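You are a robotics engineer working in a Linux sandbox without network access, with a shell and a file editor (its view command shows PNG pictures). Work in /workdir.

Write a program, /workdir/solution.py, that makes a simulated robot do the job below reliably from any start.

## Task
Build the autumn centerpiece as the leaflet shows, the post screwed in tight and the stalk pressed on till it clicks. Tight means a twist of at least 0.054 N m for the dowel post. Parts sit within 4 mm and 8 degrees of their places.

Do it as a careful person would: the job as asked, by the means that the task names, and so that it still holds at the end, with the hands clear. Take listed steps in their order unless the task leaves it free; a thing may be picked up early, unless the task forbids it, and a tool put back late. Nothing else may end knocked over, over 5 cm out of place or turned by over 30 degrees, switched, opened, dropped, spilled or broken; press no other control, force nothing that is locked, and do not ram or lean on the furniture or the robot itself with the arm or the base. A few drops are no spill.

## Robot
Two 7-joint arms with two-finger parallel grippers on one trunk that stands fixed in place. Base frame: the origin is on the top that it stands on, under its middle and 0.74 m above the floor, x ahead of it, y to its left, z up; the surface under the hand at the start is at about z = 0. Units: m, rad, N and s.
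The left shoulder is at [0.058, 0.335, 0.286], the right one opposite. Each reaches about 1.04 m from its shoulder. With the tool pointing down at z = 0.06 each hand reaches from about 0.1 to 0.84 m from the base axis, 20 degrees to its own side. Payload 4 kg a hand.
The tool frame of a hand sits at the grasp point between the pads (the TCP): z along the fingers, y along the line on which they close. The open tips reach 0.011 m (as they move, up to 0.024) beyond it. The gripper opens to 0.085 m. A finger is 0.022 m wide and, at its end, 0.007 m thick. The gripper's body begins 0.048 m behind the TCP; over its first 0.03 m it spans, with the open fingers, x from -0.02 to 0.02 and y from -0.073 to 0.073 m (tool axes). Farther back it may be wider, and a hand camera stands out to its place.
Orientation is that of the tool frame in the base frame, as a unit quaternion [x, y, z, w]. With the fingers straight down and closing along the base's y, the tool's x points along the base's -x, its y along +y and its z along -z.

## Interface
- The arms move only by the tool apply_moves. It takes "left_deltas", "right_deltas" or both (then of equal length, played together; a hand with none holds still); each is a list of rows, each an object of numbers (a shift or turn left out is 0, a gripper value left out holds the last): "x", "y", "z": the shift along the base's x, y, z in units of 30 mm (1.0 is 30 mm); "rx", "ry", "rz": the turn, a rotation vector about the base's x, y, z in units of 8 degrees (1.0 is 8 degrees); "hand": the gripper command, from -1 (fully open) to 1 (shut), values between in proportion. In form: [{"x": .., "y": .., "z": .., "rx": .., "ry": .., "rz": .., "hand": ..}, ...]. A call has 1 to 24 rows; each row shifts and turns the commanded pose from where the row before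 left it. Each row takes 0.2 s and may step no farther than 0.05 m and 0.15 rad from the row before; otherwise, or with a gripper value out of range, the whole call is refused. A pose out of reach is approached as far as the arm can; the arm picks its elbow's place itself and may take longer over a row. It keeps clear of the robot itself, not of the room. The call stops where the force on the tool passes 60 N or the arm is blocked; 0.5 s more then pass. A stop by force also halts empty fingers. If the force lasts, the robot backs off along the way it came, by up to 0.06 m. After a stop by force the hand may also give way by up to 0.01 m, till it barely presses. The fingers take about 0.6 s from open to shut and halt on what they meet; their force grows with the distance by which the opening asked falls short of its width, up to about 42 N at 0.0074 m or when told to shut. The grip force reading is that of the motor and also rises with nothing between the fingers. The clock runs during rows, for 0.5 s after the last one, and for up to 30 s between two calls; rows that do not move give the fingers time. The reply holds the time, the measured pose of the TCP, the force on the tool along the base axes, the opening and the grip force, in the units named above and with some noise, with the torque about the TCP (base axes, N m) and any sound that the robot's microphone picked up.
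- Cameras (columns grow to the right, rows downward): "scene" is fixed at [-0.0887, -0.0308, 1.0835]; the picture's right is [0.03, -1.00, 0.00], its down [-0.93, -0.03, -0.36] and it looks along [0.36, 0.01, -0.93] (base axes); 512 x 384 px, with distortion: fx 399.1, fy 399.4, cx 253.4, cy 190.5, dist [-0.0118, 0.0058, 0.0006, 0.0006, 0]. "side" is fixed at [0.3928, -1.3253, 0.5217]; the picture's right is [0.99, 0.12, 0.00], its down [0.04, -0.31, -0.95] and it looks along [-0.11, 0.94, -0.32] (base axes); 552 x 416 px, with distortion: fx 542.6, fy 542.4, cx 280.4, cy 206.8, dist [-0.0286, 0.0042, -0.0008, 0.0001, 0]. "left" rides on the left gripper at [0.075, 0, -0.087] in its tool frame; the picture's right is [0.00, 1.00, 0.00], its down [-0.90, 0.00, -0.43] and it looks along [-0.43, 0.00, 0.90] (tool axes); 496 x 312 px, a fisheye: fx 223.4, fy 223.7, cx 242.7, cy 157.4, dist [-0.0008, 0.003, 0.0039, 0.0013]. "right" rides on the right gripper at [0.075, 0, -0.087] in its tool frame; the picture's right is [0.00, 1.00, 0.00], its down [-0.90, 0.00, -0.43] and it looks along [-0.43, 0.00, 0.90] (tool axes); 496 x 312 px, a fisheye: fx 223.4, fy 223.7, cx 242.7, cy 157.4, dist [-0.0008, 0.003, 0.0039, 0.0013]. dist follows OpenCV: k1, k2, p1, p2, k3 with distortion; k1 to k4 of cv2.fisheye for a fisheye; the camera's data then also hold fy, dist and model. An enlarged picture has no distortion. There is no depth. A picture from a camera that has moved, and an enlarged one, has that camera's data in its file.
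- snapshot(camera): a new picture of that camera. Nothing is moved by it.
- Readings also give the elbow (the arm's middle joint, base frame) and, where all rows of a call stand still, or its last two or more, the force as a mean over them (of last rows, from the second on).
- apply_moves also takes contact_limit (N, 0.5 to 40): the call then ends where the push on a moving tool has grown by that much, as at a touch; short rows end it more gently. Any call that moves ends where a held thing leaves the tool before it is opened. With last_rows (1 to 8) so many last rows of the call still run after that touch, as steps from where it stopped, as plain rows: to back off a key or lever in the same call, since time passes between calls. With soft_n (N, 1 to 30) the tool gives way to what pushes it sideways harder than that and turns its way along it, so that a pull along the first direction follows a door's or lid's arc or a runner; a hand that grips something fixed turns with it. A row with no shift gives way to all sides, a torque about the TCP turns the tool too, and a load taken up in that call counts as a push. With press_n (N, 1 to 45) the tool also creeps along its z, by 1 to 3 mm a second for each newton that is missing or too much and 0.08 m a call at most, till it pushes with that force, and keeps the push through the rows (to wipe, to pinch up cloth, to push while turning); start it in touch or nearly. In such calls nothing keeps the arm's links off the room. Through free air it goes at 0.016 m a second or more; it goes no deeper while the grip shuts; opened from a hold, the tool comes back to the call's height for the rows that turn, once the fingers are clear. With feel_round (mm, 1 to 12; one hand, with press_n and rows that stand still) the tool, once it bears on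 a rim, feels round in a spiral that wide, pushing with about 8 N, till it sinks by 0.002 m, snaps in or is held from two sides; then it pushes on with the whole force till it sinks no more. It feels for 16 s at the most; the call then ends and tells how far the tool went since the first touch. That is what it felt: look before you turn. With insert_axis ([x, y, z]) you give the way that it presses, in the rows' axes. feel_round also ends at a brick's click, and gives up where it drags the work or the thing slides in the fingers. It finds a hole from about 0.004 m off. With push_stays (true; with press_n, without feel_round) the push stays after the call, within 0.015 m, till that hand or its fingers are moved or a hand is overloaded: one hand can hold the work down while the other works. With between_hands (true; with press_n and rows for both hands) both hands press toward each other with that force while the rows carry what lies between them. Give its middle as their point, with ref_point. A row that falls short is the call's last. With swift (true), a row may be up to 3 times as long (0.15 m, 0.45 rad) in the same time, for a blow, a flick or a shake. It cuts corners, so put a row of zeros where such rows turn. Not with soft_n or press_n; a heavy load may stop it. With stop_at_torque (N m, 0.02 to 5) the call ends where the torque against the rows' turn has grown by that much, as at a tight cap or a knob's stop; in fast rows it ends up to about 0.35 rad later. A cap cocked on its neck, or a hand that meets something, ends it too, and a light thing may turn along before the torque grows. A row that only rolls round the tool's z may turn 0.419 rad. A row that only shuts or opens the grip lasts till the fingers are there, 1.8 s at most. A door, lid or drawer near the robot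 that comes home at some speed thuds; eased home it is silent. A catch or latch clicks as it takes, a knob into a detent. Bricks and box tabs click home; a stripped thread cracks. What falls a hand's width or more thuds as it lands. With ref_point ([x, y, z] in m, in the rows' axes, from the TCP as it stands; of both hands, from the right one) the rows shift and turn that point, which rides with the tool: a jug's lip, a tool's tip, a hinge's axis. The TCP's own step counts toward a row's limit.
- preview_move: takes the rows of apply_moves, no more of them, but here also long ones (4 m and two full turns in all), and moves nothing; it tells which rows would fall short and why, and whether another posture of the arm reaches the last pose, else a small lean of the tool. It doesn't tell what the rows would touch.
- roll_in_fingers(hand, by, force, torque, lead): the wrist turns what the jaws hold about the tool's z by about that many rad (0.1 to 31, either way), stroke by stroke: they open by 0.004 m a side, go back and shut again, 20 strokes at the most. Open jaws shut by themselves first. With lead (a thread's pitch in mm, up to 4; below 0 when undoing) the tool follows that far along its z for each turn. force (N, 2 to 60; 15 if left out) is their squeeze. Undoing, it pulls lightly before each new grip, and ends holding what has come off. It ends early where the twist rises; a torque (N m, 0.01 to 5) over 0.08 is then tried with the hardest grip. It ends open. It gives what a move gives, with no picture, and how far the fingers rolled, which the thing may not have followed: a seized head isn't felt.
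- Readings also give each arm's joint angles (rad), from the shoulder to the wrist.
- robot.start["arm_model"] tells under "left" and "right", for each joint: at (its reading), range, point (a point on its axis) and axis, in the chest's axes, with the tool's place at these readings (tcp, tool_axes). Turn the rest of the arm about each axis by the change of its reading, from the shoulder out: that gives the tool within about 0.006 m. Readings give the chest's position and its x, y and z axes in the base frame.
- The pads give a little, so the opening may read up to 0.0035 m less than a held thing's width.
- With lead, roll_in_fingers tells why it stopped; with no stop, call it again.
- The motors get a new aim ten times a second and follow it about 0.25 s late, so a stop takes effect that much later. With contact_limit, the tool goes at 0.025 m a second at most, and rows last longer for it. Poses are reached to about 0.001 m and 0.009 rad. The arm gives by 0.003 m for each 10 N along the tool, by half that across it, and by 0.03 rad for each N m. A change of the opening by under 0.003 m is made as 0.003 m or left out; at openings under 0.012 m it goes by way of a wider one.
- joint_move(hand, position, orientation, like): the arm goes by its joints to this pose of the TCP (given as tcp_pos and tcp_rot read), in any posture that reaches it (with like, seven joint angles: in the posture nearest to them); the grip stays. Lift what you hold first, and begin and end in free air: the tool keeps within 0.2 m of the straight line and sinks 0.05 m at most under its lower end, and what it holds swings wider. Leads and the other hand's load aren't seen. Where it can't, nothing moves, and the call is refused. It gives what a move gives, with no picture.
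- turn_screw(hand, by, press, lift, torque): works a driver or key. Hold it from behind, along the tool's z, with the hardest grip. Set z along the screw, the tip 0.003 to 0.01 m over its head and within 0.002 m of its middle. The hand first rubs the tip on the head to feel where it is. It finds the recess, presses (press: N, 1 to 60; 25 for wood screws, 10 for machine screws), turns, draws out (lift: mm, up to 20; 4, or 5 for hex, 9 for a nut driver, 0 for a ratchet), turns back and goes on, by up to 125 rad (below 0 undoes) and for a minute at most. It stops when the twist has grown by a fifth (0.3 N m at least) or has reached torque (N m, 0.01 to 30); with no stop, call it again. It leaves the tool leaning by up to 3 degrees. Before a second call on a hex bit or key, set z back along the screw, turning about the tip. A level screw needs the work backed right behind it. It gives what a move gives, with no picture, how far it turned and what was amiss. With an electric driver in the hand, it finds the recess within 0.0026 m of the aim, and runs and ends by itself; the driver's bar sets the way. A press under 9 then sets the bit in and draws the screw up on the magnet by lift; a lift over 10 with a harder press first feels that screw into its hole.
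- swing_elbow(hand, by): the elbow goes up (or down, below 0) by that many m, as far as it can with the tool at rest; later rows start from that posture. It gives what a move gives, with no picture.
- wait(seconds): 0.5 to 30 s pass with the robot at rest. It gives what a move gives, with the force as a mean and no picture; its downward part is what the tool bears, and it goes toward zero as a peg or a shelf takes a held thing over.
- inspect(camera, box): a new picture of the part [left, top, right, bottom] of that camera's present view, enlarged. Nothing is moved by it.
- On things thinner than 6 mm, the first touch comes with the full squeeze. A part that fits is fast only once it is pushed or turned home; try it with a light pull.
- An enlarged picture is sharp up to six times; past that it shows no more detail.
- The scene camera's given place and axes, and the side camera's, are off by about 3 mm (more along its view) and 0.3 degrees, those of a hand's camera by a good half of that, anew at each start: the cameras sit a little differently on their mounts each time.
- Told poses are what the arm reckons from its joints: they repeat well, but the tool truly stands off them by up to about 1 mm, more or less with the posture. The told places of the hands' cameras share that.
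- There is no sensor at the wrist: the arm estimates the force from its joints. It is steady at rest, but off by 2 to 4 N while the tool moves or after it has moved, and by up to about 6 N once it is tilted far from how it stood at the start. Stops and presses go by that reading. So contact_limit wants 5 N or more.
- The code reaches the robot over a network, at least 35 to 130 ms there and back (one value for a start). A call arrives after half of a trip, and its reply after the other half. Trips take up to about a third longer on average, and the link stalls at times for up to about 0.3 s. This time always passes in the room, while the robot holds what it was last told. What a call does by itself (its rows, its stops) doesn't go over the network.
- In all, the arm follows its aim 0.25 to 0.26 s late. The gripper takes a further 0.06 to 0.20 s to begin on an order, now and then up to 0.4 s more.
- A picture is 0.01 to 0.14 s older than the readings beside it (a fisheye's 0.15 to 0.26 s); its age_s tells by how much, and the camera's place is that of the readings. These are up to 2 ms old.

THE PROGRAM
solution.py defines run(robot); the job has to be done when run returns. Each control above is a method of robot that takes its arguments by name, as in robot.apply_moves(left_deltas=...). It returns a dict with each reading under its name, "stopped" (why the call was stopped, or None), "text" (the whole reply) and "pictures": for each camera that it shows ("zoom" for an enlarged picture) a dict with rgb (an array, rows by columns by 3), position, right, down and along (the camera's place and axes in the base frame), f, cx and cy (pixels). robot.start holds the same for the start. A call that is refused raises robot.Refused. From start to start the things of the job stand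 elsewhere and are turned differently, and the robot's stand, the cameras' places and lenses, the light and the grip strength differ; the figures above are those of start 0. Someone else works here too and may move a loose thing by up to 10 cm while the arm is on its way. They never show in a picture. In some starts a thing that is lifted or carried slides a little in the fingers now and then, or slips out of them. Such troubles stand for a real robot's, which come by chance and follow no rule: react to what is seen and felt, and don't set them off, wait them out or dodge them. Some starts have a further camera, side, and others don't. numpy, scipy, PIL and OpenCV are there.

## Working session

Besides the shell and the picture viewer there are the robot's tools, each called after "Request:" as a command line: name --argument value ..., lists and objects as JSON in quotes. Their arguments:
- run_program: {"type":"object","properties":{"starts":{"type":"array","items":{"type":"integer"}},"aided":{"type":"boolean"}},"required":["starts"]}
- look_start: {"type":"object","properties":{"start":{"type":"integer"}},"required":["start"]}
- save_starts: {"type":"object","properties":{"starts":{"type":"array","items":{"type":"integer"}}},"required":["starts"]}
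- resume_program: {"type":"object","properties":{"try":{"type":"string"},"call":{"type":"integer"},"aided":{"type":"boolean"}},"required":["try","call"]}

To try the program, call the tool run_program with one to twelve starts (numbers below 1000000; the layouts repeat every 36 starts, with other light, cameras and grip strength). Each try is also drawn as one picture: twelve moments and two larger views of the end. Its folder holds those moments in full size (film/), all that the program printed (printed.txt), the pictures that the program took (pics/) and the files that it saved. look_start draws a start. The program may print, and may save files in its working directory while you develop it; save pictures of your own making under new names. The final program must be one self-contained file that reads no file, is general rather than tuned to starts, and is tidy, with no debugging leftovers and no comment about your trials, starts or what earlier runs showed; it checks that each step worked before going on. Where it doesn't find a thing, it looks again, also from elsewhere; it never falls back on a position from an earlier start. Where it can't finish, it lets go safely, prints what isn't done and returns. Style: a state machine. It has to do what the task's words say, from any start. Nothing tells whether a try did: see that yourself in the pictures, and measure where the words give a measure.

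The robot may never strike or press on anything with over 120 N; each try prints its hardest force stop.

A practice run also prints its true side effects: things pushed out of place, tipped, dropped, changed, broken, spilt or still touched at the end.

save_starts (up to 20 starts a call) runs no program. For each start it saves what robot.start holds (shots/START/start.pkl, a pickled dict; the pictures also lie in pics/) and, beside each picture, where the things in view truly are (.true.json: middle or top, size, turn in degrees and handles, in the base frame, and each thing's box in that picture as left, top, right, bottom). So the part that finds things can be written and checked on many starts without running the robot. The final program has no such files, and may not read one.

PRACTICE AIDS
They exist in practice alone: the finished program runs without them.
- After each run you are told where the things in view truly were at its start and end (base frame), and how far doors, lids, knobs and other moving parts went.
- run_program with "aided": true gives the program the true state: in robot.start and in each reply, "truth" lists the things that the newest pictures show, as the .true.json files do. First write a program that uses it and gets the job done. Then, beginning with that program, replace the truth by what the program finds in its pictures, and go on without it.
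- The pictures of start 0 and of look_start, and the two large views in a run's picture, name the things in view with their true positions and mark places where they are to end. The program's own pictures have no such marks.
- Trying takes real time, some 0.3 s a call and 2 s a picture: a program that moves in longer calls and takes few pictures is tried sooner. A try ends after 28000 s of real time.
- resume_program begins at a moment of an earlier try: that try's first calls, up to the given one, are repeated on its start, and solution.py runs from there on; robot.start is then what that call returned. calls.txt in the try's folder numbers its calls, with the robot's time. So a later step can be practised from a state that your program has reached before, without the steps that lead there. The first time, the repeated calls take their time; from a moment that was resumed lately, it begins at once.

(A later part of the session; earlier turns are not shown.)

Request:
run_program --starts '[46,47,48,49,50,51,52,53,54,55,56,57]' --aided true

```text
start 46: the program ran to its end; ended at 1361 s after 809 calls; force stops 0; side effects: none; picture: runs/027_start46/film.png
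truly, at the start (base frame, m): centerpiece plank middle [0.243, -0.075, 0.016], turned 128.0 degrees; large wooden leaf middle [0.345, 0.191, 0.021], turned -90.0 degrees; orange wooden pumpkin middle [0.226, 0.148, 0.03], turned -145.0 degrees; small wooden leaf middle [0.347, -0.321, 0.021], turned -90.0 degrees; lilac wooden pumpkin middle [0.214, -0.296, 0.027], turned 112.0 degrees; cream wooden pumpkin middle [0.466, 0.169, 0.023], turned -171.0 degrees; candle holder middle [0.115, 0.2, 0.016], turned 133.0 degrees; dinner candle middle [0.445, 0.302, 0.063], turned -90.0 degrees; pegged pine cone middle [0.347, 0.302, 0.044], turned -90.0 degrees; candle holder middle [0.287, -0.334, 0.025], turned -140.0 degrees; dinner candle middle [0.445, -0.43, 0.063], turned -90.0 degrees; pegged pine cone middle [0.479, -0.498, 0.035], turned 42.0 degrees; red silk dahlia middle [0.255, 0.302, 0.04], turned -90.0 degrees; yellow silk dahlia middle [0.153, -0.528, 0.031], turned 91.0 degrees; pink silk dahlia middle [0.125, -0.4, 0.031], turned 172.0 degrees; dowel post middle [0.445, 0.23, 0.078], turned -90.0 degrees
truly, at the end (base frame, m): centerpiece plank middle [0.242, -0.076, 0.016], turned 128.0 degrees; large wooden leaf middle [0.229, -0.084, 0.033], turned -50.0 degrees; orange wooden pumpkin middle [0.231, -0.085, 0.057], turned -12.0 degrees; small wooden leaf middle [0.23, -0.084, 0.08], turned -53.0 degrees; lilac wooden pumpkin middle [0.23, -0.085, 0.1], turned -122.0 degrees; cream wooden pumpkin middle [0.231, -0.085, 0.132], turned -146.0 degrees; candle holder middle [0.164, 0.025, 0.037], turned -122.0 degrees; dinner candle middle [0.163, 0.025, 0.089], turned 174.0 degrees; pegged pine cone middle [0.173, -0.039, 0.048], turned 160.0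 degrees; candle holder middle [0.322, -0.176, 0.037], turned 175.0 degrees; dinner candle middle [0.323, -0.176, 0.089], turned -37.0 degrees; pegged pine cone middle [0.262, -0.152, 0.048], turned 54.0 degrees; red silk dahlia middle [0.311, -0.098, 0.046], turned -105.0 degrees; yellow silk dahlia middle [0.28, -0.046, 0.046], turned 23.0 degrees; pink silk dahlia middle [0.238, -0.004, 0.046], turned -41.0 degrees; dowel post middle [0.231, -0.085, 0.09], turned -132.0 degrees

start 47: the program ran to its end; ended at 1074 s after 701 calls; force stops 0; side effects: none; picture: runs/027_start47/film.png
truly, at the start (base frame, m): centerpiece plank middle [0.268, -0.001, 0.016], turned -36.0 degrees; large wooden leaf middle [0.345, 0.291, 0.021], turned -90.0 degrees; orange wooden pumpkin middle [0.25, 0.324, 0.03], turned -98.0 degrees; small wooden leaf middle [0.347, -0.221, 0.021], turned -90.0 degrees; lilac wooden pumpkin middle [0.055, -0.207, 0.018], turned 149.0 degrees; cream wooden pumpkin middle [0.419, 0.282, 0.023], turned -134.0 degrees; candle holder middle [0.251, 0.431, 0.025], turned -70.0 degrees; dinner candle middle [0.445, 0.402, 0.063], turned -90.0 degrees; pegged pine cone middle [0.317, 0.421, 0.044], turned -104.0 degrees; candle holder middle [0.438, -0.423, 0.017], turned 0.0 degrees; dinner candle middle [0.445, -0.33, 0.063], turned -90.0 degrees; pegged pine cone middle [0.499, -0.356, 0.035], turned -96.0 degrees; red silk dahlia middle [0.146, 0.253, 0.031], turned 141.0 degrees; yellow silk dahlia middle [0.252, -0.28, 0.04], turned -90.0 degrees; pink silk dahlia middle [0.212, -0.353, 0.04], turned 174.0 degrees; dowel post middle [0.445, 0.33, 0.078], turned -90.0 degrees
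truly, at the end (base frame, m): centerpiece plank middle [0.268, -0.001, 0.016], turned -36.0 degrees; large wooden leaf middle [0.346, 0.292, 0.021], turned 90.0 degrees; orange wooden pumpkin middle [0.277, 0.012, 0.052], turned -78.0 degrees; small wooden leaf middle [0.277, 0.012, 0.075], turned -36.0 degrees; lilac wooden pumpkin middle [0.277, 0.011, 0.095], turned 35.0 degrees; cream wooden pumpkin middle [0.277, 0.011, 0.127], turned -22.0 degrees; candle holder middle [0.251, 0.431, 0.025], turned -70.0 degrees; dinner candle middle [0.445, 0.402, 0.063], turned -90.0 degrees; pegged pine cone middle [0.317, 0.421, 0.044], turned -104.0 degrees; candle holder middle [0.438, -0.423, 0.017], turned 0.0 degrees; dinner candle middle [0.445, -0.33, 0.063], turned -90.0 degrees; pegged pine cone middle [0.499, -0.356, 0.035], turned -96.0 degrees; red silk dahlia middle [0.146, 0.253, 0.031], turned 141.0 degrees; yellow silk dahlia middle [0.252, -0.28, 0.04], turned -90.0 degrees; pink silk dahlia middle [0.212, -0.353, 0.04], turned 174.0 degrees; dowel post middle [0.277, 0.011, 0.09], turned -108.0 degrees
SKIP large leaf at post

start 48: the program ran to its end; ended at 2699 s after 1555 calls; force stops 0; side effects: none; picture: runs/027_start48/film.png
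truly, at the start (base frame, m): centerpiece plank middle [0.25, -0.111, 0.016], turned 160.0 degrees; large wooden leaf middle [0.295, 0.141, 0.021], turned -90.0 degrees; orange wooden pumpkin middle [0.075, 0.073, 0.021], turned 175.0 degrees; small wooden leaf middle [0.297, -0.371, 0.021], turned -90.0 degrees; lilac wooden pumpkin middle [0.165, -0.326, 0.027], turned 57.0 degrees; cream wooden pumpkin middle [0.371, 0.079, 0.023], turned -14.0 degrees; candle holder middle [0.201, 0.145, 0.025], turned 145.0 degrees; dinner candle middle [0.395, 0.252, 0.063], turned -90.0 degrees; pegged pine cone middle [0.34, 0.278, 0.044], turned -143.0 degrees; candle holder middle [0.277, -0.513, 0.025], turned -176.0 degrees; dinner candle middle [0.395, -0.48, 0.063], turned -90.0 degrees; pegged pine cone middle [0.603, -0.408, 0.021], turned 85.0 degrees; red silk dahlia middle [0.096, 0.158, 0.031], turned 55.0 degrees; yellow silk dahlia middle [0.069, -0.427, 0.031], turned 72.0 degrees; pink silk dahlia middle [0.162, -0.506, 0.04], turned -21.0 degrees; dowel post middle [0.395, 0.18, 0.078], turned -90.0 degrees
truly, at the end (base frame, m): centerpiece plank middle [0.25, -0.111, 0.016], turned 160.0 degrees; large wooden leaf middle [0.246, -0.125, 0.033], turned 159.0 degrees; orange wooden pumpkin middle [0.245, -0.126, 0.057], turned -173.0 degrees; small wooden leaf middle [0.244, -0.125, 0.08], turned -19.0 degrees; lilac wooden pumpkin middle [0.246, -0.125, 0.1], turned 80.0 degrees; cream wooden pumpkin middle [0.245, -0.126, 0.132], turned -90.0 degrees; candle holder middle [0.13, -0.068, 0.037], turned 155.0 degrees; dinner candle middle [0.13, -0.068, 0.089], turned -140.0 degrees; pegged pine cone middle [0.307, -0.166, 0.048], turned -114.0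 degrees; candle holder middle [0.371, -0.155, 0.037], turned -121.0 degrees; dinner candle middle [0.371, -0.155, 0.089], turned -50.0 degrees; pegged pine cone middle [0.677, -0.244, 0.021], turned -147.0 degrees; red silk dahlia middle [0.321, -0.093, 0.046], turned -60.0 degrees; yellow silk dahlia middle [0.266, -0.068, 0.046], turned -136.0 degrees; pink silk dahlia middle [0.207, -0.053, 0.046], turned -57.0 degrees; dowel post middle [0.245, -0.125, 0.09], turned -129.0 degrees
SKIP cone at cone right

start 49: the program ran to its end; ended at 1680 s after 963 calls; force stops 0; side effects: none; picture: runs/027_start49/film.png
truly, at the start (base frame, m): centerpiece plank middle [0.301, 0.018, 0.016], turned 132.0 degrees; large wooden leaf middle [0.345, 0.291, 0.021], turned -90.0 degrees; orange wooden pumpkin middle [0.258, 0.26, 0.03], turned -90.0 degrees; small wooden leaf middle [0.342, -0.215, 0.021], turned -89.0 degrees; lilac wooden pumpkin middle [0.192, -0.198, 0.022], turned -65.0 degrees; cream wooden pumpkin middle [0.433, 0.225, 0.023], turned 164.0 degrees; candle holder middle [0.252, 0.33, 0.025], turned -90.0 degrees; dinner candle middle [0.445, 0.402, 0.063], turned -90.0 degrees; pegged pine cone middle [0.347, 0.402, 0.044], turned -90.0 degrees; candle holder middle [0.379, -0.365, 0.025], turned 12.0 degrees; dinner candle middle [0.441, -0.323, 0.063], turned -89.0 degrees; pegged pine cone middle [0.435, -0.228, 0.044], turned -89.0 degrees; red silk dahlia middle [0.152, 0.224, 0.031], turned 158.0 degrees; yellow silk dahlia middle [0.243, -0.314, 0.04], turned -91.0 degrees; pink silk dahlia middle [0.173, -0.448, 0.031], turned 152.0 degrees; dowel post middle [0.445, 0.33, 0.078], turned -90.0 degrees
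truly, at the end (base frame, m): centerpiece plank middle [0.299, 0.016, 0.016], turned 133.0 degrees; large wooden leaf middle [0.287, 0.006, 0.033], turned -47.0 degrees; orange wooden pumpkin middle [0.288, 0.005, 0.057], turned 72.0 degrees; small wooden leaf middle [0.287, 0.005, 0.08], turned -47.0 degrees; lilac wooden pumpkin middle [0.288, 0.005, 0.1], turned -122.0 degrees; cream wooden pumpkin middle [0.288, 0.005, 0.132], turned 126.0 degrees; candle holder middle [0.386, -0.077, 0.037], turned -86.0 degrees; dinner candle middle [0.211, 0.11, 0.089], turned -149.0 degrees; pegged pine cone middle [0.325, -0.059, 0.048], turned -81.0 degrees; candle holder middle [0.211, 0.11, 0.037], turned -139.0 degrees; dinner candle middle [0.386, -0.077, 0.089], turned -77.0 degrees; pegged pine cone middle [0.226, 0.046, 0.048], turned 101.0 degrees; red silk dahlia middle [0.37, -0.001, 0.046], turned 172.0 degrees; yellow silk dahlia middle [0.333, 0.048, 0.046], turned -15.0 degrees; pink silk dahlia middle [0.287, 0.087, 0.046], turned -53.0 degrees; dowel post middle [0.288, 0.006, 0.09], turned -144.0 degrees

start 50: the program ran to its end; ended at 1269 s after 755 calls; force stops 0; side effects: none; picture: runs/027_start50/film.png
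truly, at the start (base frame, m): centerpiece plank middle [0.305, 0.091, 0.016], turned 173.0 degrees; large wooden leaf middle [0.345, 0.291, 0.021], turned -90.0 degrees; orange wooden pumpkin middle [0.251, 0.294, 0.03], turned 131.0 degrees; small wooden leaf middle [0.347, -0.221, 0.021], turned -90.0 degrees; lilac wooden pumpkin middle [0.128, -0.173, 0.018], turned 171.0 degrees; cream wooden pumpkin middle [0.541, 0.358, 0.014], turned 89.0 degrees; candle holder middle [0.075, 0.222, 0.016], turned 73.0 degrees; dinner candle middle [0.445, 0.402, 0.063], turned -90.0 degrees; pegged pine cone middle [0.378, 0.427, 0.044], turned 117.0 degrees; candle holder middle [0.288, -0.289, 0.025], turned -65.0 degrees; dinner candle middle [0.445, -0.33, 0.063], turned -90.0 degrees; pegged pine cone middle [0.44, -0.235, 0.044], turned -90.0 degrees; red silk dahlia middle [0.255, 0.402, 0.04], turned -90.0 degrees; yellow silk dahlia middle [0.155, -0.356, 0.031], turned -136.0 degrees; pink silk dahlia middle [0.238, -0.378, 0.04], turned 174.0 degrees; dowel post middle [0.445, 0.33, 0.078], turned -90.0 degrees
truly, at the end (base frame, m): centerpiece plank middle [0.306, 0.091, 0.016], turned 173.0 degrees; large wooden leaf middle [0.305, 0.076, 0.033], turned 173.0 degrees; orange wooden pumpkin middle [0.305, 0.076, 0.057], turned 137.0 degrees; small wooden leaf middle [0.304, 0.076, 0.08], turned -7.0 degrees; lilac wooden pumpkin middle [0.304, 0.076, 0.1], turned 103.0 degrees; cream wooden pumpkin middle [0.304, 0.076, 0.132], turned 46.0 degrees; candle holder middle [0.179, 0.106, 0.037], turned 110.0 degrees; dinner candle middle [0.433, 0.076, 0.089], turned -135.0 degrees; pegged pine cone middle [0.231, 0.068, 0.048], turned 88.0 degrees; candle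 holder middle [0.433, 0.075, 0.037], turned -11.0 degrees; dinner candle middle [0.18, 0.106, 0.089], turned -142.0 degrees; pegged pine cone middle [0.373, 0.05, 0.048], turned 166.0 degrees; red silk dahlia middle [0.371, 0.123, 0.046], turned -67.0 degrees; yellow silk dahlia middle [0.312, 0.137, 0.046], turned -16.0 degrees; pink silk dahlia middle [0.251, 0.138, 0.046], turned -5.0 degrees; dowel post middle [0.304, 0.076, 0.09], turned -133.0 degrees

start 51: the program ran to its end; ended at 1248 s after 768 calls; force stops 0; side effects: none; picture: runs/027_start51/film.png
truly, at the start (base frame, m): centerpiece plank middle [0.263, -0.076, 0.016], turned -94.0 degrees; large wooden leaf middle [0.345, 0.191, 0.021], turned -90.0 degrees; orange wooden pumpkin middle [0.234, 0.199, 0.03], turned 161.0 degrees; small wooden leaf middle [0.347, -0.321, 0.021], turned -90.0 degrees; lilac wooden pumpkin middle [0.142, -0.28, 0.018], turned -90.0 degrees; cream wooden pumpkin middle [0.432, 0.126, 0.023], turned -86.0 degrees; candle holder middle [0.142, 0.156, 0.016], turned -90.0 degrees; dinner candle middle [0.445, 0.302, 0.063], turned -90.0 degrees; pegged pine cone middle [0.391, 0.316, 0.044], turned 17.0 degrees; candle holder middle [0.29, -0.374, 0.025], turned 100.0 degrees; dinner candle middle [0.445, -0.43, 0.063], turned -90.0 degrees; pegged pine cone middle [0.411, -0.353, 0.044], turned -28.0 degrees; red silk dahlia middle [0.255, 0.302, 0.04], turned -90.0 degrees; yellow silk dahlia middle [0.169, -0.392, 0.031], turned 176.0 degrees; pink silk dahlia middle [0.22, -0.458, 0.04], turned -118.0 degrees; dowel post middle [0.445, 0.23, 0.078], turned -90.0 degrees
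truly, at the end (base frame, m): centerpiece plank middle [0.263, -0.076, 0.016], turned -94.0 degrees; large wooden leaf middle [0.278, -0.079, 0.033], turned 86.0 degrees; orange wooden pumpkin middle [0.278, -0.077, 0.057], turned -105.0 degrees; small wooden leaf middle [0.277, -0.078, 0.08], turned 82.0 degrees; lilac wooden pumpkin middle [0.277, -0.077, 0.1], turned -9.0 degrees; cream wooden pumpkin middle [0.278, -0.077, 0.132], turned 149.0 degrees; candle holder middle [0.273, 0.052, 0.037], turned -72.0 degrees; dinner candle middle [0.273, 0.051, 0.089], turned -154.0 degrees; pegged pine cone middle [0.3, -0.007, 0.048], turned -152.0 degrees; candle holder middle [0.254, -0.203, 0.037], turned 133.0 degrees; dinner candle middle [0.253, -0.203, 0.089], turned -27.0 degrees; pegged pine cone middle [0.289, -0.15, 0.048], turned -123.0 degrees; red silk dahlia middle [0.227, -0.013, 0.046], turned 92.0 degrees; yellow silk dahlia middle [0.216, -0.072, 0.046], turned -8.0 degrees; pink silk dahlia middle [0.218, -0.133, 0.046], turned 73.0 degrees; dowel post middle [0.278, -0.077, 0.09], turned -140.0 degrees

start 52: the program ran to its end; ended at 1178 s after 689 calls; force stops 0; side effects: none; picture: runs/027_start52/film.png
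truly, at the start (base frame, m): centerpiece plank middle [0.272, 0.039, 0.016], turned -90.0 degrees; large wooden leaf middle [0.345, 0.291, 0.021], turned -90.0 degrees; orange wooden pumpkin middle [0.258, 0.26, 0.03], turned -90.0 degrees; small wooden leaf middle [0.347, -0.221, 0.021], turned -90.0 degrees; lilac wooden pumpkin middle [0.133, -0.204, 0.018], turned -94.0 degrees; cream wooden pumpkin middle [0.486, 0.268, 0.023], turned 6.0 degrees; candle holder middle [0.113, 0.206, 0.016], turned 142.0 degrees; dinner candle middle [0.445, 0.402, 0.063], turned -90.0 degrees; pegged pine cone middle [0.427, 0.259, 0.044], turned -95.0 degrees; candle holder middle [0.474, -0.23, 0.025], turned -137.0 degrees; dinner candle middle [0.445, -0.33, 0.063], turned -90.0 degrees; pegged pine cone middle [0.27, -0.222, 0.044], turned -23.0 degrees; red silk dahlia middle [0.255, 0.402, 0.04], turned -90.0 degrees; yellow silk dahlia middle [0.246, -0.375, 0.04], turned -47.0 degrees; pink silk dahlia middle [0.16, -0.328, 0.031], turned 173.0 degrees; dowel post middle [0.445, 0.33, 0.078], turned -90.0 degrees
truly, at the end (base frame, m): centerpiece plank middle [0.272, 0.039, 0.016], turned -90.0 degrees; large wooden leaf middle [0.287, 0.04, 0.033], turned -90.0 degrees; orange wooden pumpkin middle [0.288, 0.039, 0.057], turned 142.0 degrees; small wooden leaf middle [0.288, 0.04, 0.08], turned -91.0 degrees; lilac wooden pumpkin middle [0.287, 0.039, 0.1], turned -83.0 degrees; cream wooden pumpkin middle [0.288, 0.039, 0.132], turned -129.0 degrees; candle holder middle [0.274, 0.167, 0.037], turned -112.0 degrees; dinner candle middle [0.274, 0.167, 0.089], turned -143.0 degrees; pegged pine cone middle [0.304, 0.111, 0.048], turned -87.0 degrees; candle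 holder middle [0.272, -0.089, 0.037], turned -82.0 degrees; dinner candle middle [0.272, -0.088, 0.089], turned -52.0 degrees; pegged pine cone middle [0.304, -0.033, 0.048], turned -136.0 degrees; red silk dahlia middle [0.232, 0.099, 0.046], turned -16.0 degrees; yellow silk dahlia middle [0.225, 0.039, 0.046], turned 140.0 degrees; pink silk dahlia middle [0.232, -0.021, 0.046], turned 113.0 degrees; dowel post middle [0.287, 0.039, 0.09], turned -121.0 degrees

start 53: the program ran to its end; ended at 1141 s after 690 calls; force stops 0; side effects: none; picture: runs/027_start53/film.png
truly, at the start (base frame, m): centerpiece plank middle [0.242, -0.048, 0.016], turned 21.0 degrees; large wooden leaf middle [0.345, 0.191, 0.021], turned -90.0 degrees; orange wooden pumpkin middle [0.135, 0.125, 0.021], turned 49.0 degrees; small wooden leaf middle [0.347, -0.321, 0.021], turned -90.0 degrees; lilac wooden pumpkin middle [0.152, -0.242, 0.018], turned -120.0 degrees; cream wooden pumpkin middle [0.44, 0.16, 0.023], turned -90.0 degrees; candle holder middle [0.252, 0.23, 0.025], turned -90.0 degrees; dinner candle middle [0.445, 0.302, 0.063], turned -90.0 degrees; pegged pine cone middle [0.366, 0.334, 0.044], turned 12.0 degrees; candle holder middle [0.368, -0.525, 0.017], turned -178.0 degrees; dinner candle middle [0.445, -0.43, 0.063], turned -90.0 degrees; pegged pine cone middle [0.499, -0.343, 0.035], turned 75.0 degrees; red silk dahlia middle [0.123, 0.223, 0.031], turned 6.0 degrees; yellow silk dahlia middle [0.05, -0.422, 0.031], turned 41.0 degrees; pink silk dahlia middle [0.242, -0.435, 0.04], turned -31.0 degrees; dowel post middle [0.445, 0.23, 0.078], turned -90.0 degrees
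truly, at the end (base frame, m): centerpiece plank middle [0.242, -0.048, 0.016], turned 21.0 degrees; large wooden leaf middle [0.237, -0.034, 0.033], turned -160.0 degrees; orange wooden pumpkin middle [0.236, -0.035, 0.057], turned 85.0 degrees; small wooden leaf middle [0.235, -0.034, 0.08], turned 20.0 degrees; lilac wooden pumpkin middle [0.237, -0.034, 0.1], turned -144.0 degrees; cream wooden pumpkin middle [0.237, -0.034, 0.132], turned -138.0 degrees; candle holder middle [0.362, -0.002, 0.037], turned -69.0 degrees; dinner candle middle [0.362, -0.002, 0.089], turned -122.0 degrees; pegged pine cone middle [0.298, 0.008, 0.048], turned 153.0 degrees; candle holder middle [0.123, -0.094, 0.037], turned 50.0 degrees; dinner candle middle [0.123, -0.094, 0.089], turned 21.0 degrees; pegged pine cone middle [0.163, -0.044, 0.048], turned -109.0 degrees; red silk dahlia middle [0.2, -0.107, 0.046], turned -100.0 degrees; yellow silk dahlia middle [0.258, -0.092, 0.046], turned 83.0 degrees; pink silk dahlia middle [0.312, -0.064, 0.046], turned 5.0 degrees; dowel post middle [0.236, -0.034, 0.09], turned -121.0 degrees

start 54: the program ran to its end; ended at 1446 s after 871 calls; force stops 0; side effects: none; picture: runs/027_start54/film.png
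truly, at the start (base frame, m): centerpiece plank middle [0.308, -0.213, 0.016], turned 145.0 degrees; large wooden leaf middle [0.345, 0.091, 0.021], turned -90.0 degrees; orange wooden pumpkin middle [0.258, 0.06, 0.03], turned -90.0 degrees; small wooden leaf middle [0.347, -0.421, 0.021], turned -90.0 degrees; lilac wooden pumpkin middle [0.102, -0.44, 0.018], turned -89.0 degrees; cream wooden pumpkin middle [0.455, 0.075, 0.023], turned 53.0 degrees; candle holder middle [0.252, 0.13, 0.025], turned -90.0 degrees; dinner candle middle [0.445, 0.202, 0.063], turned -90.0 degrees; pegged pine cone middle [0.307, 0.211, 0.044], turned -98.0 degrees; candle holder middle [0.308, -0.544, 0.025], turned 60.0 degrees; dinner candle middle [0.445, -0.53, 0.063], turned -90.0 degrees; pegged pine cone middle [0.442, -0.581, 0.044], turned -69.0 degrees; red silk dahlia middle [0.116, 0.032, 0.031], turned 25.0 degrees; yellow silk dahlia middle [0.035, -0.489, 0.031], turned 31.0 degrees; pink silk dahlia middle [0.131, -0.63, 0.031], turned 31.0 degrees; dowel post middle [0.445, 0.13, 0.078], turned -90.0 degrees
truly, at the end (base frame, m): centerpiece plank middle [0.308, -0.213, 0.016], turned 145.0 degrees; large wooden leaf middle [0.298, -0.225, 0.033], turned -34.0 degrees; orange wooden pumpkin middle [0.3, -0.225, 0.057], turned -164.0 degrees; small wooden leaf middle [0.299, -0.225, 0.08], turned -35.0 degrees; lilac wooden pumpkin middle [0.3, -0.225, 0.1], turned -79.0 degrees; cream wooden pumpkin middle [0.299, -0.226, 0.132], turned -70.0 degrees; candle holder middle [0.202, -0.141, 0.037], turned -139.0 degrees; dinner candle middle [0.202, -0.141, 0.089], turned -140.0 degrees; pegged pine cone middle [0.348, -0.28, 0.048], turned -133.0 degrees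; candle holder middle [0.413, -0.286, 0.037], turned 40.0 degrees; dinner candle middle [0.413, -0.286, 0.089], turned -49.0 degrees; pegged pine cone middle [0.231, -0.199, 0.048], turned 169.0 degrees; red silk dahlia middle [0.38, -0.213, 0.046], turned 65.0 degrees; yellow silk dahlia middle [0.335, -0.175, 0.046], turned -171.0 degrees; pink silk dahlia middle [0.281, -0.146, 0.046], turned -154.0 degrees; dowel post middle [0.299, -0.226, 0.09], turned -124.0 degrees

start 55: the program ran to its end; ended at 1282 s after 758 calls; force stops 0; side effects: none; picture: runs/027_start55/film.png
truly, at the start (base frame, m): centerpiece plank middle [0.292, -0.073, 0.016], turned 152.0 degrees; large wooden leaf middle [0.345, 0.191, 0.021], turned -90.0 degrees; orange wooden pumpkin middle [0.053, 0.176, 0.021], turned 71.0 degrees; small wooden leaf middle [0.347, -0.321, 0.021], turned -90.0 degrees; lilac wooden pumpkin middle [0.213, -0.314, 0.027], turned 96.0 degrees; cream wooden pumpkin middle [0.444, 0.146, 0.023], turned -168.0 degrees; candle holder middle [0.219, 0.125, 0.025], turned -85.0 degrees; dinner candle middle [0.445, 0.302, 0.063], turned -90.0 degrees; pegged pine cone middle [0.296, 0.334, 0.044], turned -179.0 degrees; candle holder middle [0.522, -0.317, 0.017], turned 91.0 degrees; dinner candle middle [0.445, -0.43, 0.063], turned -90.0 degrees; pegged pine cone middle [0.418, -0.265, 0.035], turned 160.0 degrees; red silk dahlia middle [0.252, 0.21, 0.04], turned 100.0 degrees; yellow silk dahlia middle [0.157, -0.504, 0.031], turned 57.0 degrees; pink silk dahlia middle [0.219, -0.424, 0.04], turned 109.0 degrees; dowel post middle [0.445, 0.23, 0.078], turned -90.0 degrees
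truly, at the end (base frame, m): centerpiece plank middle [0.292, -0.074, 0.016], turned 152.0 degrees; large wooden leaf middle [0.286, -0.087, 0.033], turned 152.0 degrees; orange wooden pumpkin middle [0.284, -0.087, 0.057], turned -92.0 degrees; small wooden leaf middle [0.284, -0.087, 0.08], turned -28.0 degrees; lilac wooden pumpkin middle [0.285, -0.086, 0.1], turned 80.0 degrees; cream wooden pumpkin middle [0.285, -0.087, 0.132], turned 136.0 degrees; candle holder middle [0.179, -0.014, 0.037], turned -46.0 degrees; dinner candle middle [0.178, -0.014, 0.089], turned -141.0 degrees; pegged pine cone middle [0.213, -0.068, 0.048], turned 92.0 degrees; candle holder middle [0.405, -0.134, 0.037], turned -22.0 degrees; dinner candle middle [0.405, -0.135, 0.089], turned -43.0 degrees; pegged pine cone middle [0.34, -0.136, 0.048], turned 28.0 degrees; red silk dahlia middle [0.363, -0.066, 0.046], turned 120.0 degrees; yellow silk dahlia middle [0.314, -0.032, 0.046], turned -173.0 degrees; pink silk dahlia middle [0.259, -0.011, 0.046], turned -83.0 degrees; dowel post middle [0.284, -0.087, 0.09], turned -126.0 degrees

start 56: the program ran to its end; ended at 1417 s after 859 calls; force stops 0; side effects: none; picture: runs/027_start56/film.png
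truly, at the start (base frame, m): centerpiece plank middle [0.272, -0.187, 0.016], turned -88.0 degrees; large wooden leaf middle [0.345, 0.091, 0.021], turned -90.0 degrees; orange wooden pumpkin middle [0.13, 0.017, 0.021], turned 155.0 degrees; small wooden leaf middle [0.347, -0.421, 0.021], turned -90.0 degrees; lilac wooden pumpkin middle [0.077, -0.428, 0.018], turned -101.0 degrees; cream wooden pumpkin middle [0.409, 0.072, 0.023], turned -2.0 degrees; candle holder middle [0.252, 0.13, 0.025], turned -90.0 degrees; dinner candle middle [0.445, 0.202, 0.063], turned -90.0 degrees; pegged pine cone middle [0.265, 0.032, 0.044], turned -109.0 degrees; candle holder middle [0.352, -0.534, 0.025], turned 117.0 degrees; dinner candle middle [0.445, -0.53, 0.063], turned -90.0 degrees; pegged pine cone middle [0.499, -0.513, 0.035], turned 173.0 degrees; red silk dahlia middle [0.155, 0.107, 0.031], turned -97.0 degrees; yellow silk dahlia middle [0.082, -0.542, 0.031], turned 37.0 degrees; pink silk dahlia middle [0.229, -0.569, 0.04], turned 44.0 degrees; dowel post middle [0.445, 0.13, 0.078], turned -90.0 degrees
truly, at the end (base frame, m): centerpiece plank middle [0.272, -0.187, 0.016], turned -89.0 degrees; large wooden leaf middle [0.287, -0.186, 0.033], turned -88.0 degrees; orange wooden pumpkin middle [0.287, -0.187, 0.057], turned -76.0 degrees; small wooden leaf middle [0.287, -0.188, 0.08], turned 92.0 degrees; lilac wooden pumpkin middle [0.287, -0.186, 0.1], turned 148.0 degrees; cream wooden pumpkin middle [0.287, -0.187, 0.132], turned -30.0 degrees; candle holder middle [0.269, -0.06, 0.037], turned -44.0 degrees; dinner candle middle [0.27, -0.06, 0.089], turned -133.0 degrees; pegged pine cone middle [0.303, -0.115, 0.048], turned 20.0 degrees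; candle holder middle [0.275, -0.316, 0.037], turned -15.0 degrees; dinner candle middle [0.275, -0.316, 0.089], turned -33.0 degrees; pegged pine cone middle [0.306, -0.258, 0.048], turned 115.0 degrees; red silk dahlia middle [0.231, -0.129, 0.046], turned 17.0 degrees; yellow silk dahlia middle [0.225, -0.188, 0.046], turned -75.0 degrees; pink silk dahlia middle [0.233, -0.249, 0.046], turned 83.0 degrees; dowel post middle [0.287, -0.187, 0.09], turned 118.0 degrees

start 57: the program ran to its end; ended at 393 s after 294 calls; force stops 0; side effects: none; picture: runs/027_start57/film.png
truly, at the start (base frame, m): centerpiece plank middle [0.292, -0.157, 0.016], turned 16.0 degrees; large wooden leaf middle [0.345, 0.091, 0.021], turned -90.0 degrees; orange wooden pumpkin middle [0.254, 0.103, 0.03], turned -120.0 degrees; small wooden leaf middle [0.347, -0.421, 0.021], turned -90.0 degrees; lilac wooden pumpkin middle [0.212, -0.4, 0.027], turned -60.0 degrees; cream wooden pumpkin middle [0.402, 0.076, 0.023], turned -95.0 degrees; candle holder middle [0.106, 0.011, 0.016], turned -130.0 degrees; dinner candle middle [0.445, 0.202, 0.063], turned -90.0 degrees; pegged pine cone middle [0.393, 0.213, 0.044], turned 64.0 degrees; candle holder middle [0.283, -0.422, 0.025], turned -64.0 degrees; dinner candle middle [0.445, -0.53, 0.063], turned -90.0 degrees; pegged pine cone middle [0.486, -0.454, 0.044], turned 50.0 degrees; red silk dahlia middle [0.255, 0.202, 0.04], turned -90.0 degrees; yellow silk dahlia middle [0.252, -0.48, 0.04], turned -90.0 degrees; pink silk dahlia middle [0.081, -0.51, 0.031], turned -132.0 degrees; dowel post middle [0.445, 0.13, 0.078], turned -90.0 degrees
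truly, at the end (base frame, m): centerpiece plank middle [0.291, -0.157, 0.016], turned 16.0 degrees; large wooden leaf middle [0.345, 0.091, 0.021], turned -90.0 degrees; orange wooden pumpkin middle [0.254, 0.103, 0.03], turned -120.0 degrees; small wooden leaf middle [0.347, -0.421, 0.021], turned -90.0 degrees; lilac wooden pumpkin middle [0.212, -0.4, 0.027], turned -60.0 degrees; cream wooden pumpkin middle [0.402, 0.076, 0.023], turned -95.0 degrees; candle holder middle [0.105, 0.011, 0.016], turned -130.0 degrees; dinner candle middle [0.445, 0.202, 0.063], turned -90.0 degrees; pegged pine cone middle [0.393, 0.213, 0.044], turned 64.0 degrees; candle holder middle [0.283, -0.422, 0.025], turned -64.0 degrees; dinner candle middle [0.445, -0.53, 0.063], turned -90.0 degrees; pegged pine cone middle [0.486, -0.454, 0.044], turned 50.0 degrees; red silk dahlia middle [0.255, 0.202, 0.04], turned -90.0 degrees; yellow silk dahlia middle [0.252, -0.48, 0.04], turned -90.0 degrees; pink silk dahlia middle [0.081, -0.51, 0.031], turned -132.0 degrees; dowel post middle [0.287, -0.143, 0.093], turned -159.0 degrees
```

```bash
cd /workdir; python3 dev/sum.py 027
```

```text
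# 46 1361 END 0 real 1404
    orange | locate: is not where it was
    dahlia middle | carry: dropped on purpose; ~dahlia x2
    candle right | carry: dropped on purpose; ~candle x14; drag: lay where it could not be gripped; locate: is not where it was
# 47 1074 END 10 real 1125
    post | carry: dropped on purpose; ~post x2
    large leaf | carry: cannot be brought to its place in thi x4; ~leaf x3; SKIP large leaf at post
    orange | ~leaf
    cream | check: does not sit x3
    stalk | insert: STOP: touch; carry: there is no place to set down x2; recover: there is no place to set down x9
# 48 2698 END 0 real 2229
    large leaf | carry: dropped on purpose; ~leaf; ~pumpkin
    orange | ~dahlia x2; carry: dropped on purpose; ~pumpkin
    stalk | carry: dropped on purpose
    cone left | carry: dropped on purpose; ~cone
    cone right | ~cone x133; search: is nowhere to be seen x7; SKIP cone at cone right
    holder left | ~cone x10
    holder right | ~cone x13
    dahlia middle | ~cone x10
    dahlia left | ~cone x16; carry: dropped on purpose; ~dahlia
    dahlia right | ~cone x22; carry: dropped on purpose; ~dahlia x2
    candle left | ~cone x10
    candle right | ~cone x10
# 49 1680 END 0 real 1730
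    orange | carry: dropped on purpose; ~pumpkin x2; carry: STOP: the held thing left the tool
    cone left | carry: dropped on purpose; ~cone
    cone right | ~cone x5
    holder left | carry: dropped on purpose; ~holder
    holder right | ~holder x17; carry: dropped on purpose
    dahlia middle | carry: dropped on purpose; ~dahlia
    candle right | carry: dropped on purpose; ~candle x6
# 50 1269 END 0 real 1368
    candle left | carry: dropped on purpose; ~candle x7
# 51 1248 END 0 real 1315
    cream | carry: dropped on purpose; ~pumpkin
    dahlia left | carry: dropped on purpose; ~dahlia
    candle right | carry: dropped on purpose; ~candle
# 52 1178 END 0 real 1253
# 53 1141 END 0 real 1234
# 54 1446 END 0 real 1513
    small leaf | carry: dropped on purpose; ~leaf
    cone left | carry: dropped on purpose; ~cone
    cone right | ~cone x5
    holder right | carry: dropped on purpose; ~holder
    dahlia middle | carry: dropped on purpose; ~dahlia x2
# 55 1282 END 0 real 1333
    stalk | carry: dropped on purpose
    candle right | carry: dropped on purpose; ~candle x5
# 56 1417 END 0 real 1448
    post | carry: dropped on purpose; ~post x2
    orange | carry: dropped on purpose; ~pumpkin
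    lilac | carry: dropped on purpose; ~pumpkin
    holder right | carry: dropped on purpose; ~holder
    candle right | carry: dropped on purpose; ~candle
# 57 393 END 16 real 432
    post | carry: dropped on purpose; ~post x3; drag: lay where it could not be gripped x3; locate: is not where it was; grasp: the fingers missed the post
```

```bash
cd /workdir; cut -c1-200 runs/027_start57/log.txt | head -150 | tail -130
```

```text
   94     load d[ 0.4 -0.1 -0.1] 0.3deg post pics [18] 0.68(0.68)+0.50 err [-0.1  0.4 -1.4] tilt 0/0
  101     DROPPED at [ 267.2 -100.6  190.5]
  101 !!! carry: dropped on purpose
  101    recover #57
  104 == post at post #59 real 160
  104    search #59
  107     ~~ moved dowel post [445.0 129.0 113.0] -> [125.0   6.0   5.0] tilt 0 90 yaw -90.0 142.0
  134 == post at post #74 real 181
  144     locate post pics [22, 23] 0.83(0.80)+0.37 err [-0.1  0.1 -2.0] tilt 90/90
  144     plan left  tilt -90 price 0.0 w 10 cost 0.0+0.0 open 26 drop 0 #81
  144    drag #81
  174 !!! drag: the post lay where it could not be gripped
  174    recover #93
  178 == post at post #95 real 214
  201     FAILED post pics [26] 0.40(0.43)+0.03 err [-179.2  -63.5    0.1] tilt 86/90
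  201 !!! locate: the post is not where it was
  201    recover #107
  208 == post at post #109 real 237
  213     locate post pics [28, 29] 0.91(0.88)+0.38 err [ 0.0 -0.1 -1.7] tilt 91/90
  213     plan left  tilt -90 price 0.0 w 10 cost 0.0+0.0 open 26 drop 0 #115
  213    drag #115
  236 !!! drag: the post lay where it could not be gripped
  236    recover #125
  239 == post at post #127 real 263
  250     ~~ moved dowel post [125.0   6.0   5.0] -> [102.0 -28.0   5.0] tilt 90 90 yaw 142.0 138.0
  253     locate post pics [31, 32] 0.92(0.90)+0.38 err [-0.3  0.3 -2.0] tilt 90/90
  253     preview: left hand would fall short: row 20 (row 20: the arm would meet the robot's body; short by 0.02 m and 0.0 rad; no clear posture reaches the last pose f
  253     preview: left hand would fall short: row 20 (row 20: the arm would meet the robot's body; short by 0.02 m and 0.0 rad; no clear posture reaches the last pose f
  253     preview: left hand would fall short: row 20 (row 20: the arm would meet the robot's body; short by 0.02 m and 0.0 rad; no clear posture reaches the last pose f
  253     preview: left hand would fall short: row 20 (row 20: the arm would meet the robot's body; short by 0.02 m and 0.0 rad; no clear posture reaches the last pose f
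  253     preview: left hand would fall short: row 20 (row 20: the arm would meet the robot's body; short by 0.02 m and 0.0 rad; no clear posture reaches the last pose f
  253     preview: left hand would fall short: row 23 (row 23: the arm would meet the robot's body; short by 0.02 m and 0.0 rad; no clear posture reaches the last pose f
  253     preview: left hand would fall short: row 23, 24 (row 23: the arm would meet the robot's body; short by 0.029 m and 0.0 rad; no clear posture reaches the last p
  253     preview: left hand would fall short: row 20 (row 20: the arm would meet the robot's body; short by 0.02 m and 0.0 rad; no clear posture reaches the last pose f
  253     preview: left hand would fall short: row 20 (row 20: the arm would meet the robot's body; short by 0.02 m and 0.0 rad; no clear posture reaches the last pose f
  253     preview: left hand would fall short: row 20 (row 20: the arm would meet the robot's body; short by 0.02 m and 0.0 rad; no clear posture reaches the last pose f
  253     preview: left hand would fall short: row 20 (row 20: the arm would meet the robot's body; short by 0.02 m and 0.0 rad; no clear posture reaches the last pose f
  253     preview: left hand would fall short: row 23, 24 (row 23: the arm would meet the robot's body; short by 0.029 m and 0.0 rad; no clear posture reaches the last p
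  253     preview: left hand would fall short: row 23 (row 23: the arm would meet the robot's body; short by 0.02 m and 0.0 rad; no clear posture reaches the last pose f
  253     preview: left hand would fall short: row 23, 24 (row 23: the arm would meet the robot's body; short by 0.029 m and 0.0 rad; no clear posture reaches the last p
  253     preview: left hand would fall short: row 20 (row 20: the arm would meet the robot's body; short by 0.02 m and 0.0 rad; no clear posture reaches the last pose f
  253     preview: left hand would fall short: row 20 (row 20: the arm would meet the robot's body; short by 0.02 m and 0.0 rad; no clear posture reaches the last pose f
  253     preview: left hand would fall short: row 20 (row 20: the arm would meet the robot's body; short by 0.02 m and 0.0 rad; no clear posture reaches the last pose f
  253     preview: left hand would fall short: row 20 (row 20: the arm would meet the robot's body; short by 0.02 m and 0.0 rad; no clear posture reaches the last pose f
  253     preview: left hand would fall short: row 20 (row 20: the arm would meet the robot's body; short by 0.028 m and 0.0 rad; no clear posture reaches the last pose 
  253     preview: left hand would fall short: row 20 (row 20: the arm would meet the robot's body; short by 0.02 m and 0.0 rad; no clear posture reaches the last pose f
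  253     preview: left hand would fall short: row 20 (row 20: the arm would meet the robot's body; short by 0.02 m and 0.0 rad; no clear posture reaches the last pose f
  253     preview: left hand would fall short: row 20 (row 20: the arm would meet the robot's body; short by 0.02 m and 0.0 rad; no clear posture reaches the last pose f
  253     preview: left hand would fall short: row 20 (row 20: the arm would meet the robot's body; short by 0.02 m and 0.0 rad; no clear posture reaches the last pose f
  253     preview: left hand would fall short: row 20 (row 20: the arm would meet the robot's body; short by 0.021 m and 0.0 rad; no clear posture reaches the last pose 
  253     preview: left hand would fall short: row 20 (row 20: the arm would meet the robot's body; short by 0.021 m and 0.0 rad; no clear posture reaches the last pose 
  253     preview: left hand would fall short: row 23 (row 23: the arm would meet the robot's body; short by 0.02 m and 0.0 rad; no clear posture reaches the last pose f
  253     preview: left hand would fall short: row 20 (row 20: the arm would meet the robot's body; short by 0.02 m and 0.0 rad; no clear posture reaches the last pose f
  253     preview: left hand would fall short: row 20 (row 20: the arm would meet the robot's body; short by 0.02 m and 0.0 rad; no clear posture reaches the last pose f
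  253     preview: left hand would fall short: row 20 (row 20: the arm would meet the robot's body; short by 0.021 m and 0.0 rad; no clear posture reaches the last pose 
  253     preview: left hand would fall short: row 23, 24 (row 23: the arm would meet the robot's body; short by 0.029 m and 0.0 rad; no clear posture reaches the last p
  253     preview: left hand would fall short: row 20 (row 20: the arm would meet the robot's body; short by 0.02 m and 0.0 rad; no clear posture reaches the last pose f
  253     preview: left hand would fall short: row 20 (row 20: the arm would meet the robot's body; short by 0.02 m and 0.0 rad; no clear posture reaches the last pose f
  253     preview: left hand would fall short: row 20 (row 20: the arm would meet the robot's body; short by 0.02 m and 0.0 rad; no clear posture reaches the last pose f
  253     preview: left hand would fall short: row 20 (row 20: the arm would meet the robot's body; short by 0.02 m and 0.0 rad; no clear posture reaches the last pose f
  253     preview: left hand would fall short: row 20 (row 20: the arm would meet the robot's body; short by 0.02 m and 0.0 rad; no clear posture reaches the last pose f
  253     preview: left hand would fall short: row 23 (row 23: the arm would meet the robot's body; short by 0.02 m and 0.0 rad; no clear posture reaches the last pose f
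  253     preview: left hand would fall short: row 20 (row 20: the arm would meet the robot's body; short by 0.02 m and 0.0 rad; no clear posture reaches the last pose f
  253     preview: left hand would fall short: row 20 (row 20: the arm would meet the robot's body; short by 0.02 m and 0.0 rad; no clear posture reaches the last pose f
  253     preview: left hand would fall short: row 20 (row 20: the arm would meet the robot's body; short by 0.02 m and 0.0 rad; no clear posture reaches the last pose f
  253     preview: left hand would fall short: row 20 (row 20: the arm would meet the robot's body; short by 0.02 m and 0.0 rad; no clear posture reaches the last pose f
  253     preview: left hand would fall short: row 23 (row 23: the arm would meet the robot's body; short by 0.02 m and 0.0 rad; no clear posture reaches the last pose f
  253     preview: left hand would fall short: row 20 (row 20: the arm would meet the robot's body; short by 0.02 m and 0.0 rad; no clear posture reaches the last pose f
  253     preview: left hand would fall short: row 20 (row 20: the arm would meet the robot's body; short by 0.02 m and 0.0 rad; no clear posture reaches the last pose f
  253     preview: left hand would fall short: row 20 (row 20: the arm would meet the robot's body; short by 0.02 m and 0.0 rad; no clear posture reaches the last pose f
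  253     preview: left hand would fall short: row 20 (row 20: the arm would meet the robot's body; short by 0.02 m and 0.0 rad; no clear posture reaches the last pose f
  253     preview: left hand would fall short: row 23, 24 (row 23: the arm would meet the robot's body; short by 0.029 m and 0.0 rad; no clear posture reaches the last p
  253     preview: left hand would fall short: row 20 (row 20: the arm would meet the robot's body; short by 0.02 m and 0.0 rad; no clear posture reaches the last pose f
  253     preview: left hand would fall short: row 20 (row 20: the arm would meet the robot's body; short by 0.02 m and 0.0 rad; no clear posture reaches the last pose f
  253     preview: left hand would fall short: row 20 (row 20: the arm would meet the robot's body; short by 0.02 m and 0.0 rad; no clear posture reaches the last pose f
  253     preview: left hand would fall short: row 20 (row 20: the arm would meet the robot's body; short by 0.02 m and 0.0 rad; no clear posture reaches the last pose f
  253     preview: left hand would fall short: row 20 (row 20: the arm would meet the robot's body; short by 0.02 m and 0.0 rad; no clear posture reaches the last pose f
  253     preview: left hand would fall short: row 20 (row 20: the arm would meet the robot's body; short by 0.028 m and 0.0 rad; no clear posture reaches the last pose 
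  253     preview: left hand would fall short: row 23 (row 23: the arm would meet the robot's body; short by 0.02 m and 0.0 rad; no clear posture reaches the last pose f
  253     preview: left hand would fall short: row 20 (row 20: the arm would meet the robot's body; short by 0.02 m and 0.0 rad; no clear posture reaches the last pose f
  253     preview: left hand would fall short: row 20 (row 20: the arm would meet the robot's body; short by 0.02 m and 0.0 rad; no clear posture reaches the last pose f
  253     preview: left hand would fall short: row 20 (row 20: the arm would meet the robot's body; short by 0.02 m and 0.0 rad; no clear posture reaches the last pose f
  253     preview: left hand would fall short: row 20 (row 20: the arm would meet the robot's body; short by 0.02 m and 0.0 rad; no clear posture reaches the last pose f
  253     preview: left hand would fall short: row 20 (row 20: the arm would meet the robot's body; short by 0.02 m and 0.0 rad; no clear posture reaches the last pose f
  253     preview: left hand would fall short: row 20 (row 20: the arm would meet the robot's body; short by 0.02 m and 0.0 rad; no clear posture reaches the last pose f
  253     preview: left hand would fall short: row 20 (row 20: the arm would meet the robot's body; short by 0.02 m and 0.0 rad; no clear posture reaches the last pose f
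  253     preview: left hand would fall short: row 20 (row 20: the arm would meet the robot's body; short by 0.02 m and 0.0 rad; no clear posture reaches the last pose f
  253     preview: left hand would fall short: row 20 (row 20: the arm would meet the robot's body; short by 0.02 m and 0.0 rad; no clear posture reaches the last pose f
  253     preview: left hand would fall short: row 20 (row 20: the arm would meet the robot's body; short by 0.02 m and 0.0 rad; no clear posture reaches the last pose f
  253     preview: left hand would fall short: row 20 (row 20: the arm would meet the robot's body; short by 0.02 m and 0.0 rad; no clear posture reaches the last pose f
  253     preview: left hand would fall short: row 20 (row 20: the arm would meet the robot's body; short by 0.02 m and 0.0 rad; no clear posture reaches the last pose f
  253     preview: left hand would fall short: row 20 (row 20: the arm would meet the robot's body; short by 0.02 m and 0.0 rad; no clear posture reaches the last pose f
  253     preview: left hand would fall short: row 20 (row 20: the arm would meet the robot's body; short by 0.021 m and 0.0 rad; no clear posture reaches the last pose 
  253     preview: left hand would fall short: row 20 (row 20: the arm would meet the robot's body; short by 0.02 m and 0.0 rad; no clear posture reaches the last pose f
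  253     preview: left hand would fall short: row 20 (row 20: the arm would meet the robot's body; short by 0.02 m and 0.0 rad; no clear posture reaches the last pose f
  253     preview: left hand would fall short: row 20 (row 20: the arm would meet the robot's body; short by 0.02 m and 0.0 rad; no clear posture reaches the last pose f
  253     preview: left hand would fall short: row 20 (row 20: the arm would meet the robot's body; short by 0.021 m and 0.0 rad; no clear posture reaches the last pose 
  253     preview: left hand would fall short: row 23, 24 (row 23: the arm would meet the robot's body; short by 0.029 m and 0.0 rad; no clear posture reaches the last p
  253     preview: left hand would fall short: row 20 (row 20: the arm would meet the robot's body; short by 0.02 m and 0.0 rad; no clear posture reaches the last pose f
  253     preview: left hand would fall short: row 20 (row 20: the arm would meet the robot's body; short by 0.02 m and 0.0 rad; no clear posture reaches the last pose f
  253     preview: left hand would fall short: row 20 (row 20: the arm would meet the robot's body; short by 0.02 m and 0.0 rad; no clear posture reaches the last pose f
  253     preview: left hand would fall short: row 20 (row 20: the arm would meet the robot's body; short by 0.021 m and 0.0 rad; no clear posture reaches the last pose 
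  253     preview: left hand would fall short: row 20 (row 20: the arm would meet the robot's body; short by 0.02 m and 0.0 rad; no clear posture reaches the last pose f
  253     preview: left hand would fall short: row 20 (row 20: the arm would meet the robot's body; short by 0.02 m and 0.0 rad; no clear posture reaches the last pose f
  253     preview: left hand would fall short: row 20 (row 20: the arm would meet the robot's body; short by 0.02 m and 0.0 rad; no clear posture reaches the last pose f
  253     preview: left hand would fall short: row 20 (row 20: the arm would meet the robot's body; short by 0.02 m and 0.0 rad; no clear posture reaches the last pose f
  253     preview: left hand would fall short: row 20 (row 20: the arm would meet the robot's body; short by 0.02 m and 0.0 rad; no clear posture reaches the last pose f
  253     preview: left hand would fall short: row 20 (row 20: the arm would meet the robot's body; short by 0.02 m and 0.0 rad; no clear posture reaches the last pose f
  253     preview: left hand would fall short: row 20 (row 20: the arm would meet the robot's body; short by 0.021 m and 0.0 rad; no clear posture reaches the last pose 
  253     plan left  tilt -90 price 0.0 w 10 cost 0.0+0.0 open 26 drop 0 #220
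  253    drag #220
  288 !!! drag: the post lay where it could not be gripped
  288    recover #228
  293 == post at post #230 real 336
  295     ~~ moved dowel post [102.0 -28.0   5.0] -> [134.0  -3.0   5.0] tilt 90 90 yaw 138.0 138.0
  298     locate post pics [34, 35] 0.91(0.89)+0.39 err [ 0.1  0.0 -1.4] tilt 91/90
  298     plan left stopover tilt -120 price 16.8 w 10 cost 23.4+0.7 open 15 drop 0 #238
  318     apply_moves #244 stopped in row 1 (left hand): the held thing left the tool  F [-0.2 -0.9  3.0] z 35.1
  319     FAILED post pics [34, 35, 37] 0.89(0.79)+0.50 err [-0.1  0.1 -1.5] tilt 91/90
  319 !!! grasp: the fingers missed the post
  319    recover #245
  323 == post at post #247 real 369
  334     locate post pics [38, 39] 0.90(0.90)+0.37 err [-0.5  0.3 -1.7] tilt 90/90
  334     plan left  tilt -45 price 16.8 w 10 cost 25.7+0.0 open 19 drop 0 #261
  353     load d[-0.6  0.9 -0.3] 0.4deg post pics [42] 0.76(0.76)+0.50 err [ 0.3  0.4 -0.1] tilt 90/90
  368     guide plank pics [43, 44] 1.45(1.44)+0.50 err [ 1.0 -0.2 -0.4] tilt 0/0
  368     load d[ 0.8 -0.3  0.5] 0.4deg post pics [45] 0.81(0.81)+0.50 err [ 1.1 -0.5  0.3] tilt 0/0
  372     load d[-0.1 -0.3 -0.2] 0.2deg post pics [46] 0.70(0.70)+0.50 err [ 0.7 -0.6 -0.1] tilt 0/0
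  372     guide plank pics [43, 44, 46] 1.28(1.11)+0.78 err [ 1.0 -0.2 -0.4] tilt 0/0
  377     insert foot z 23.9 F [-1.7  2.1  9.7] w 9.9 #287
```

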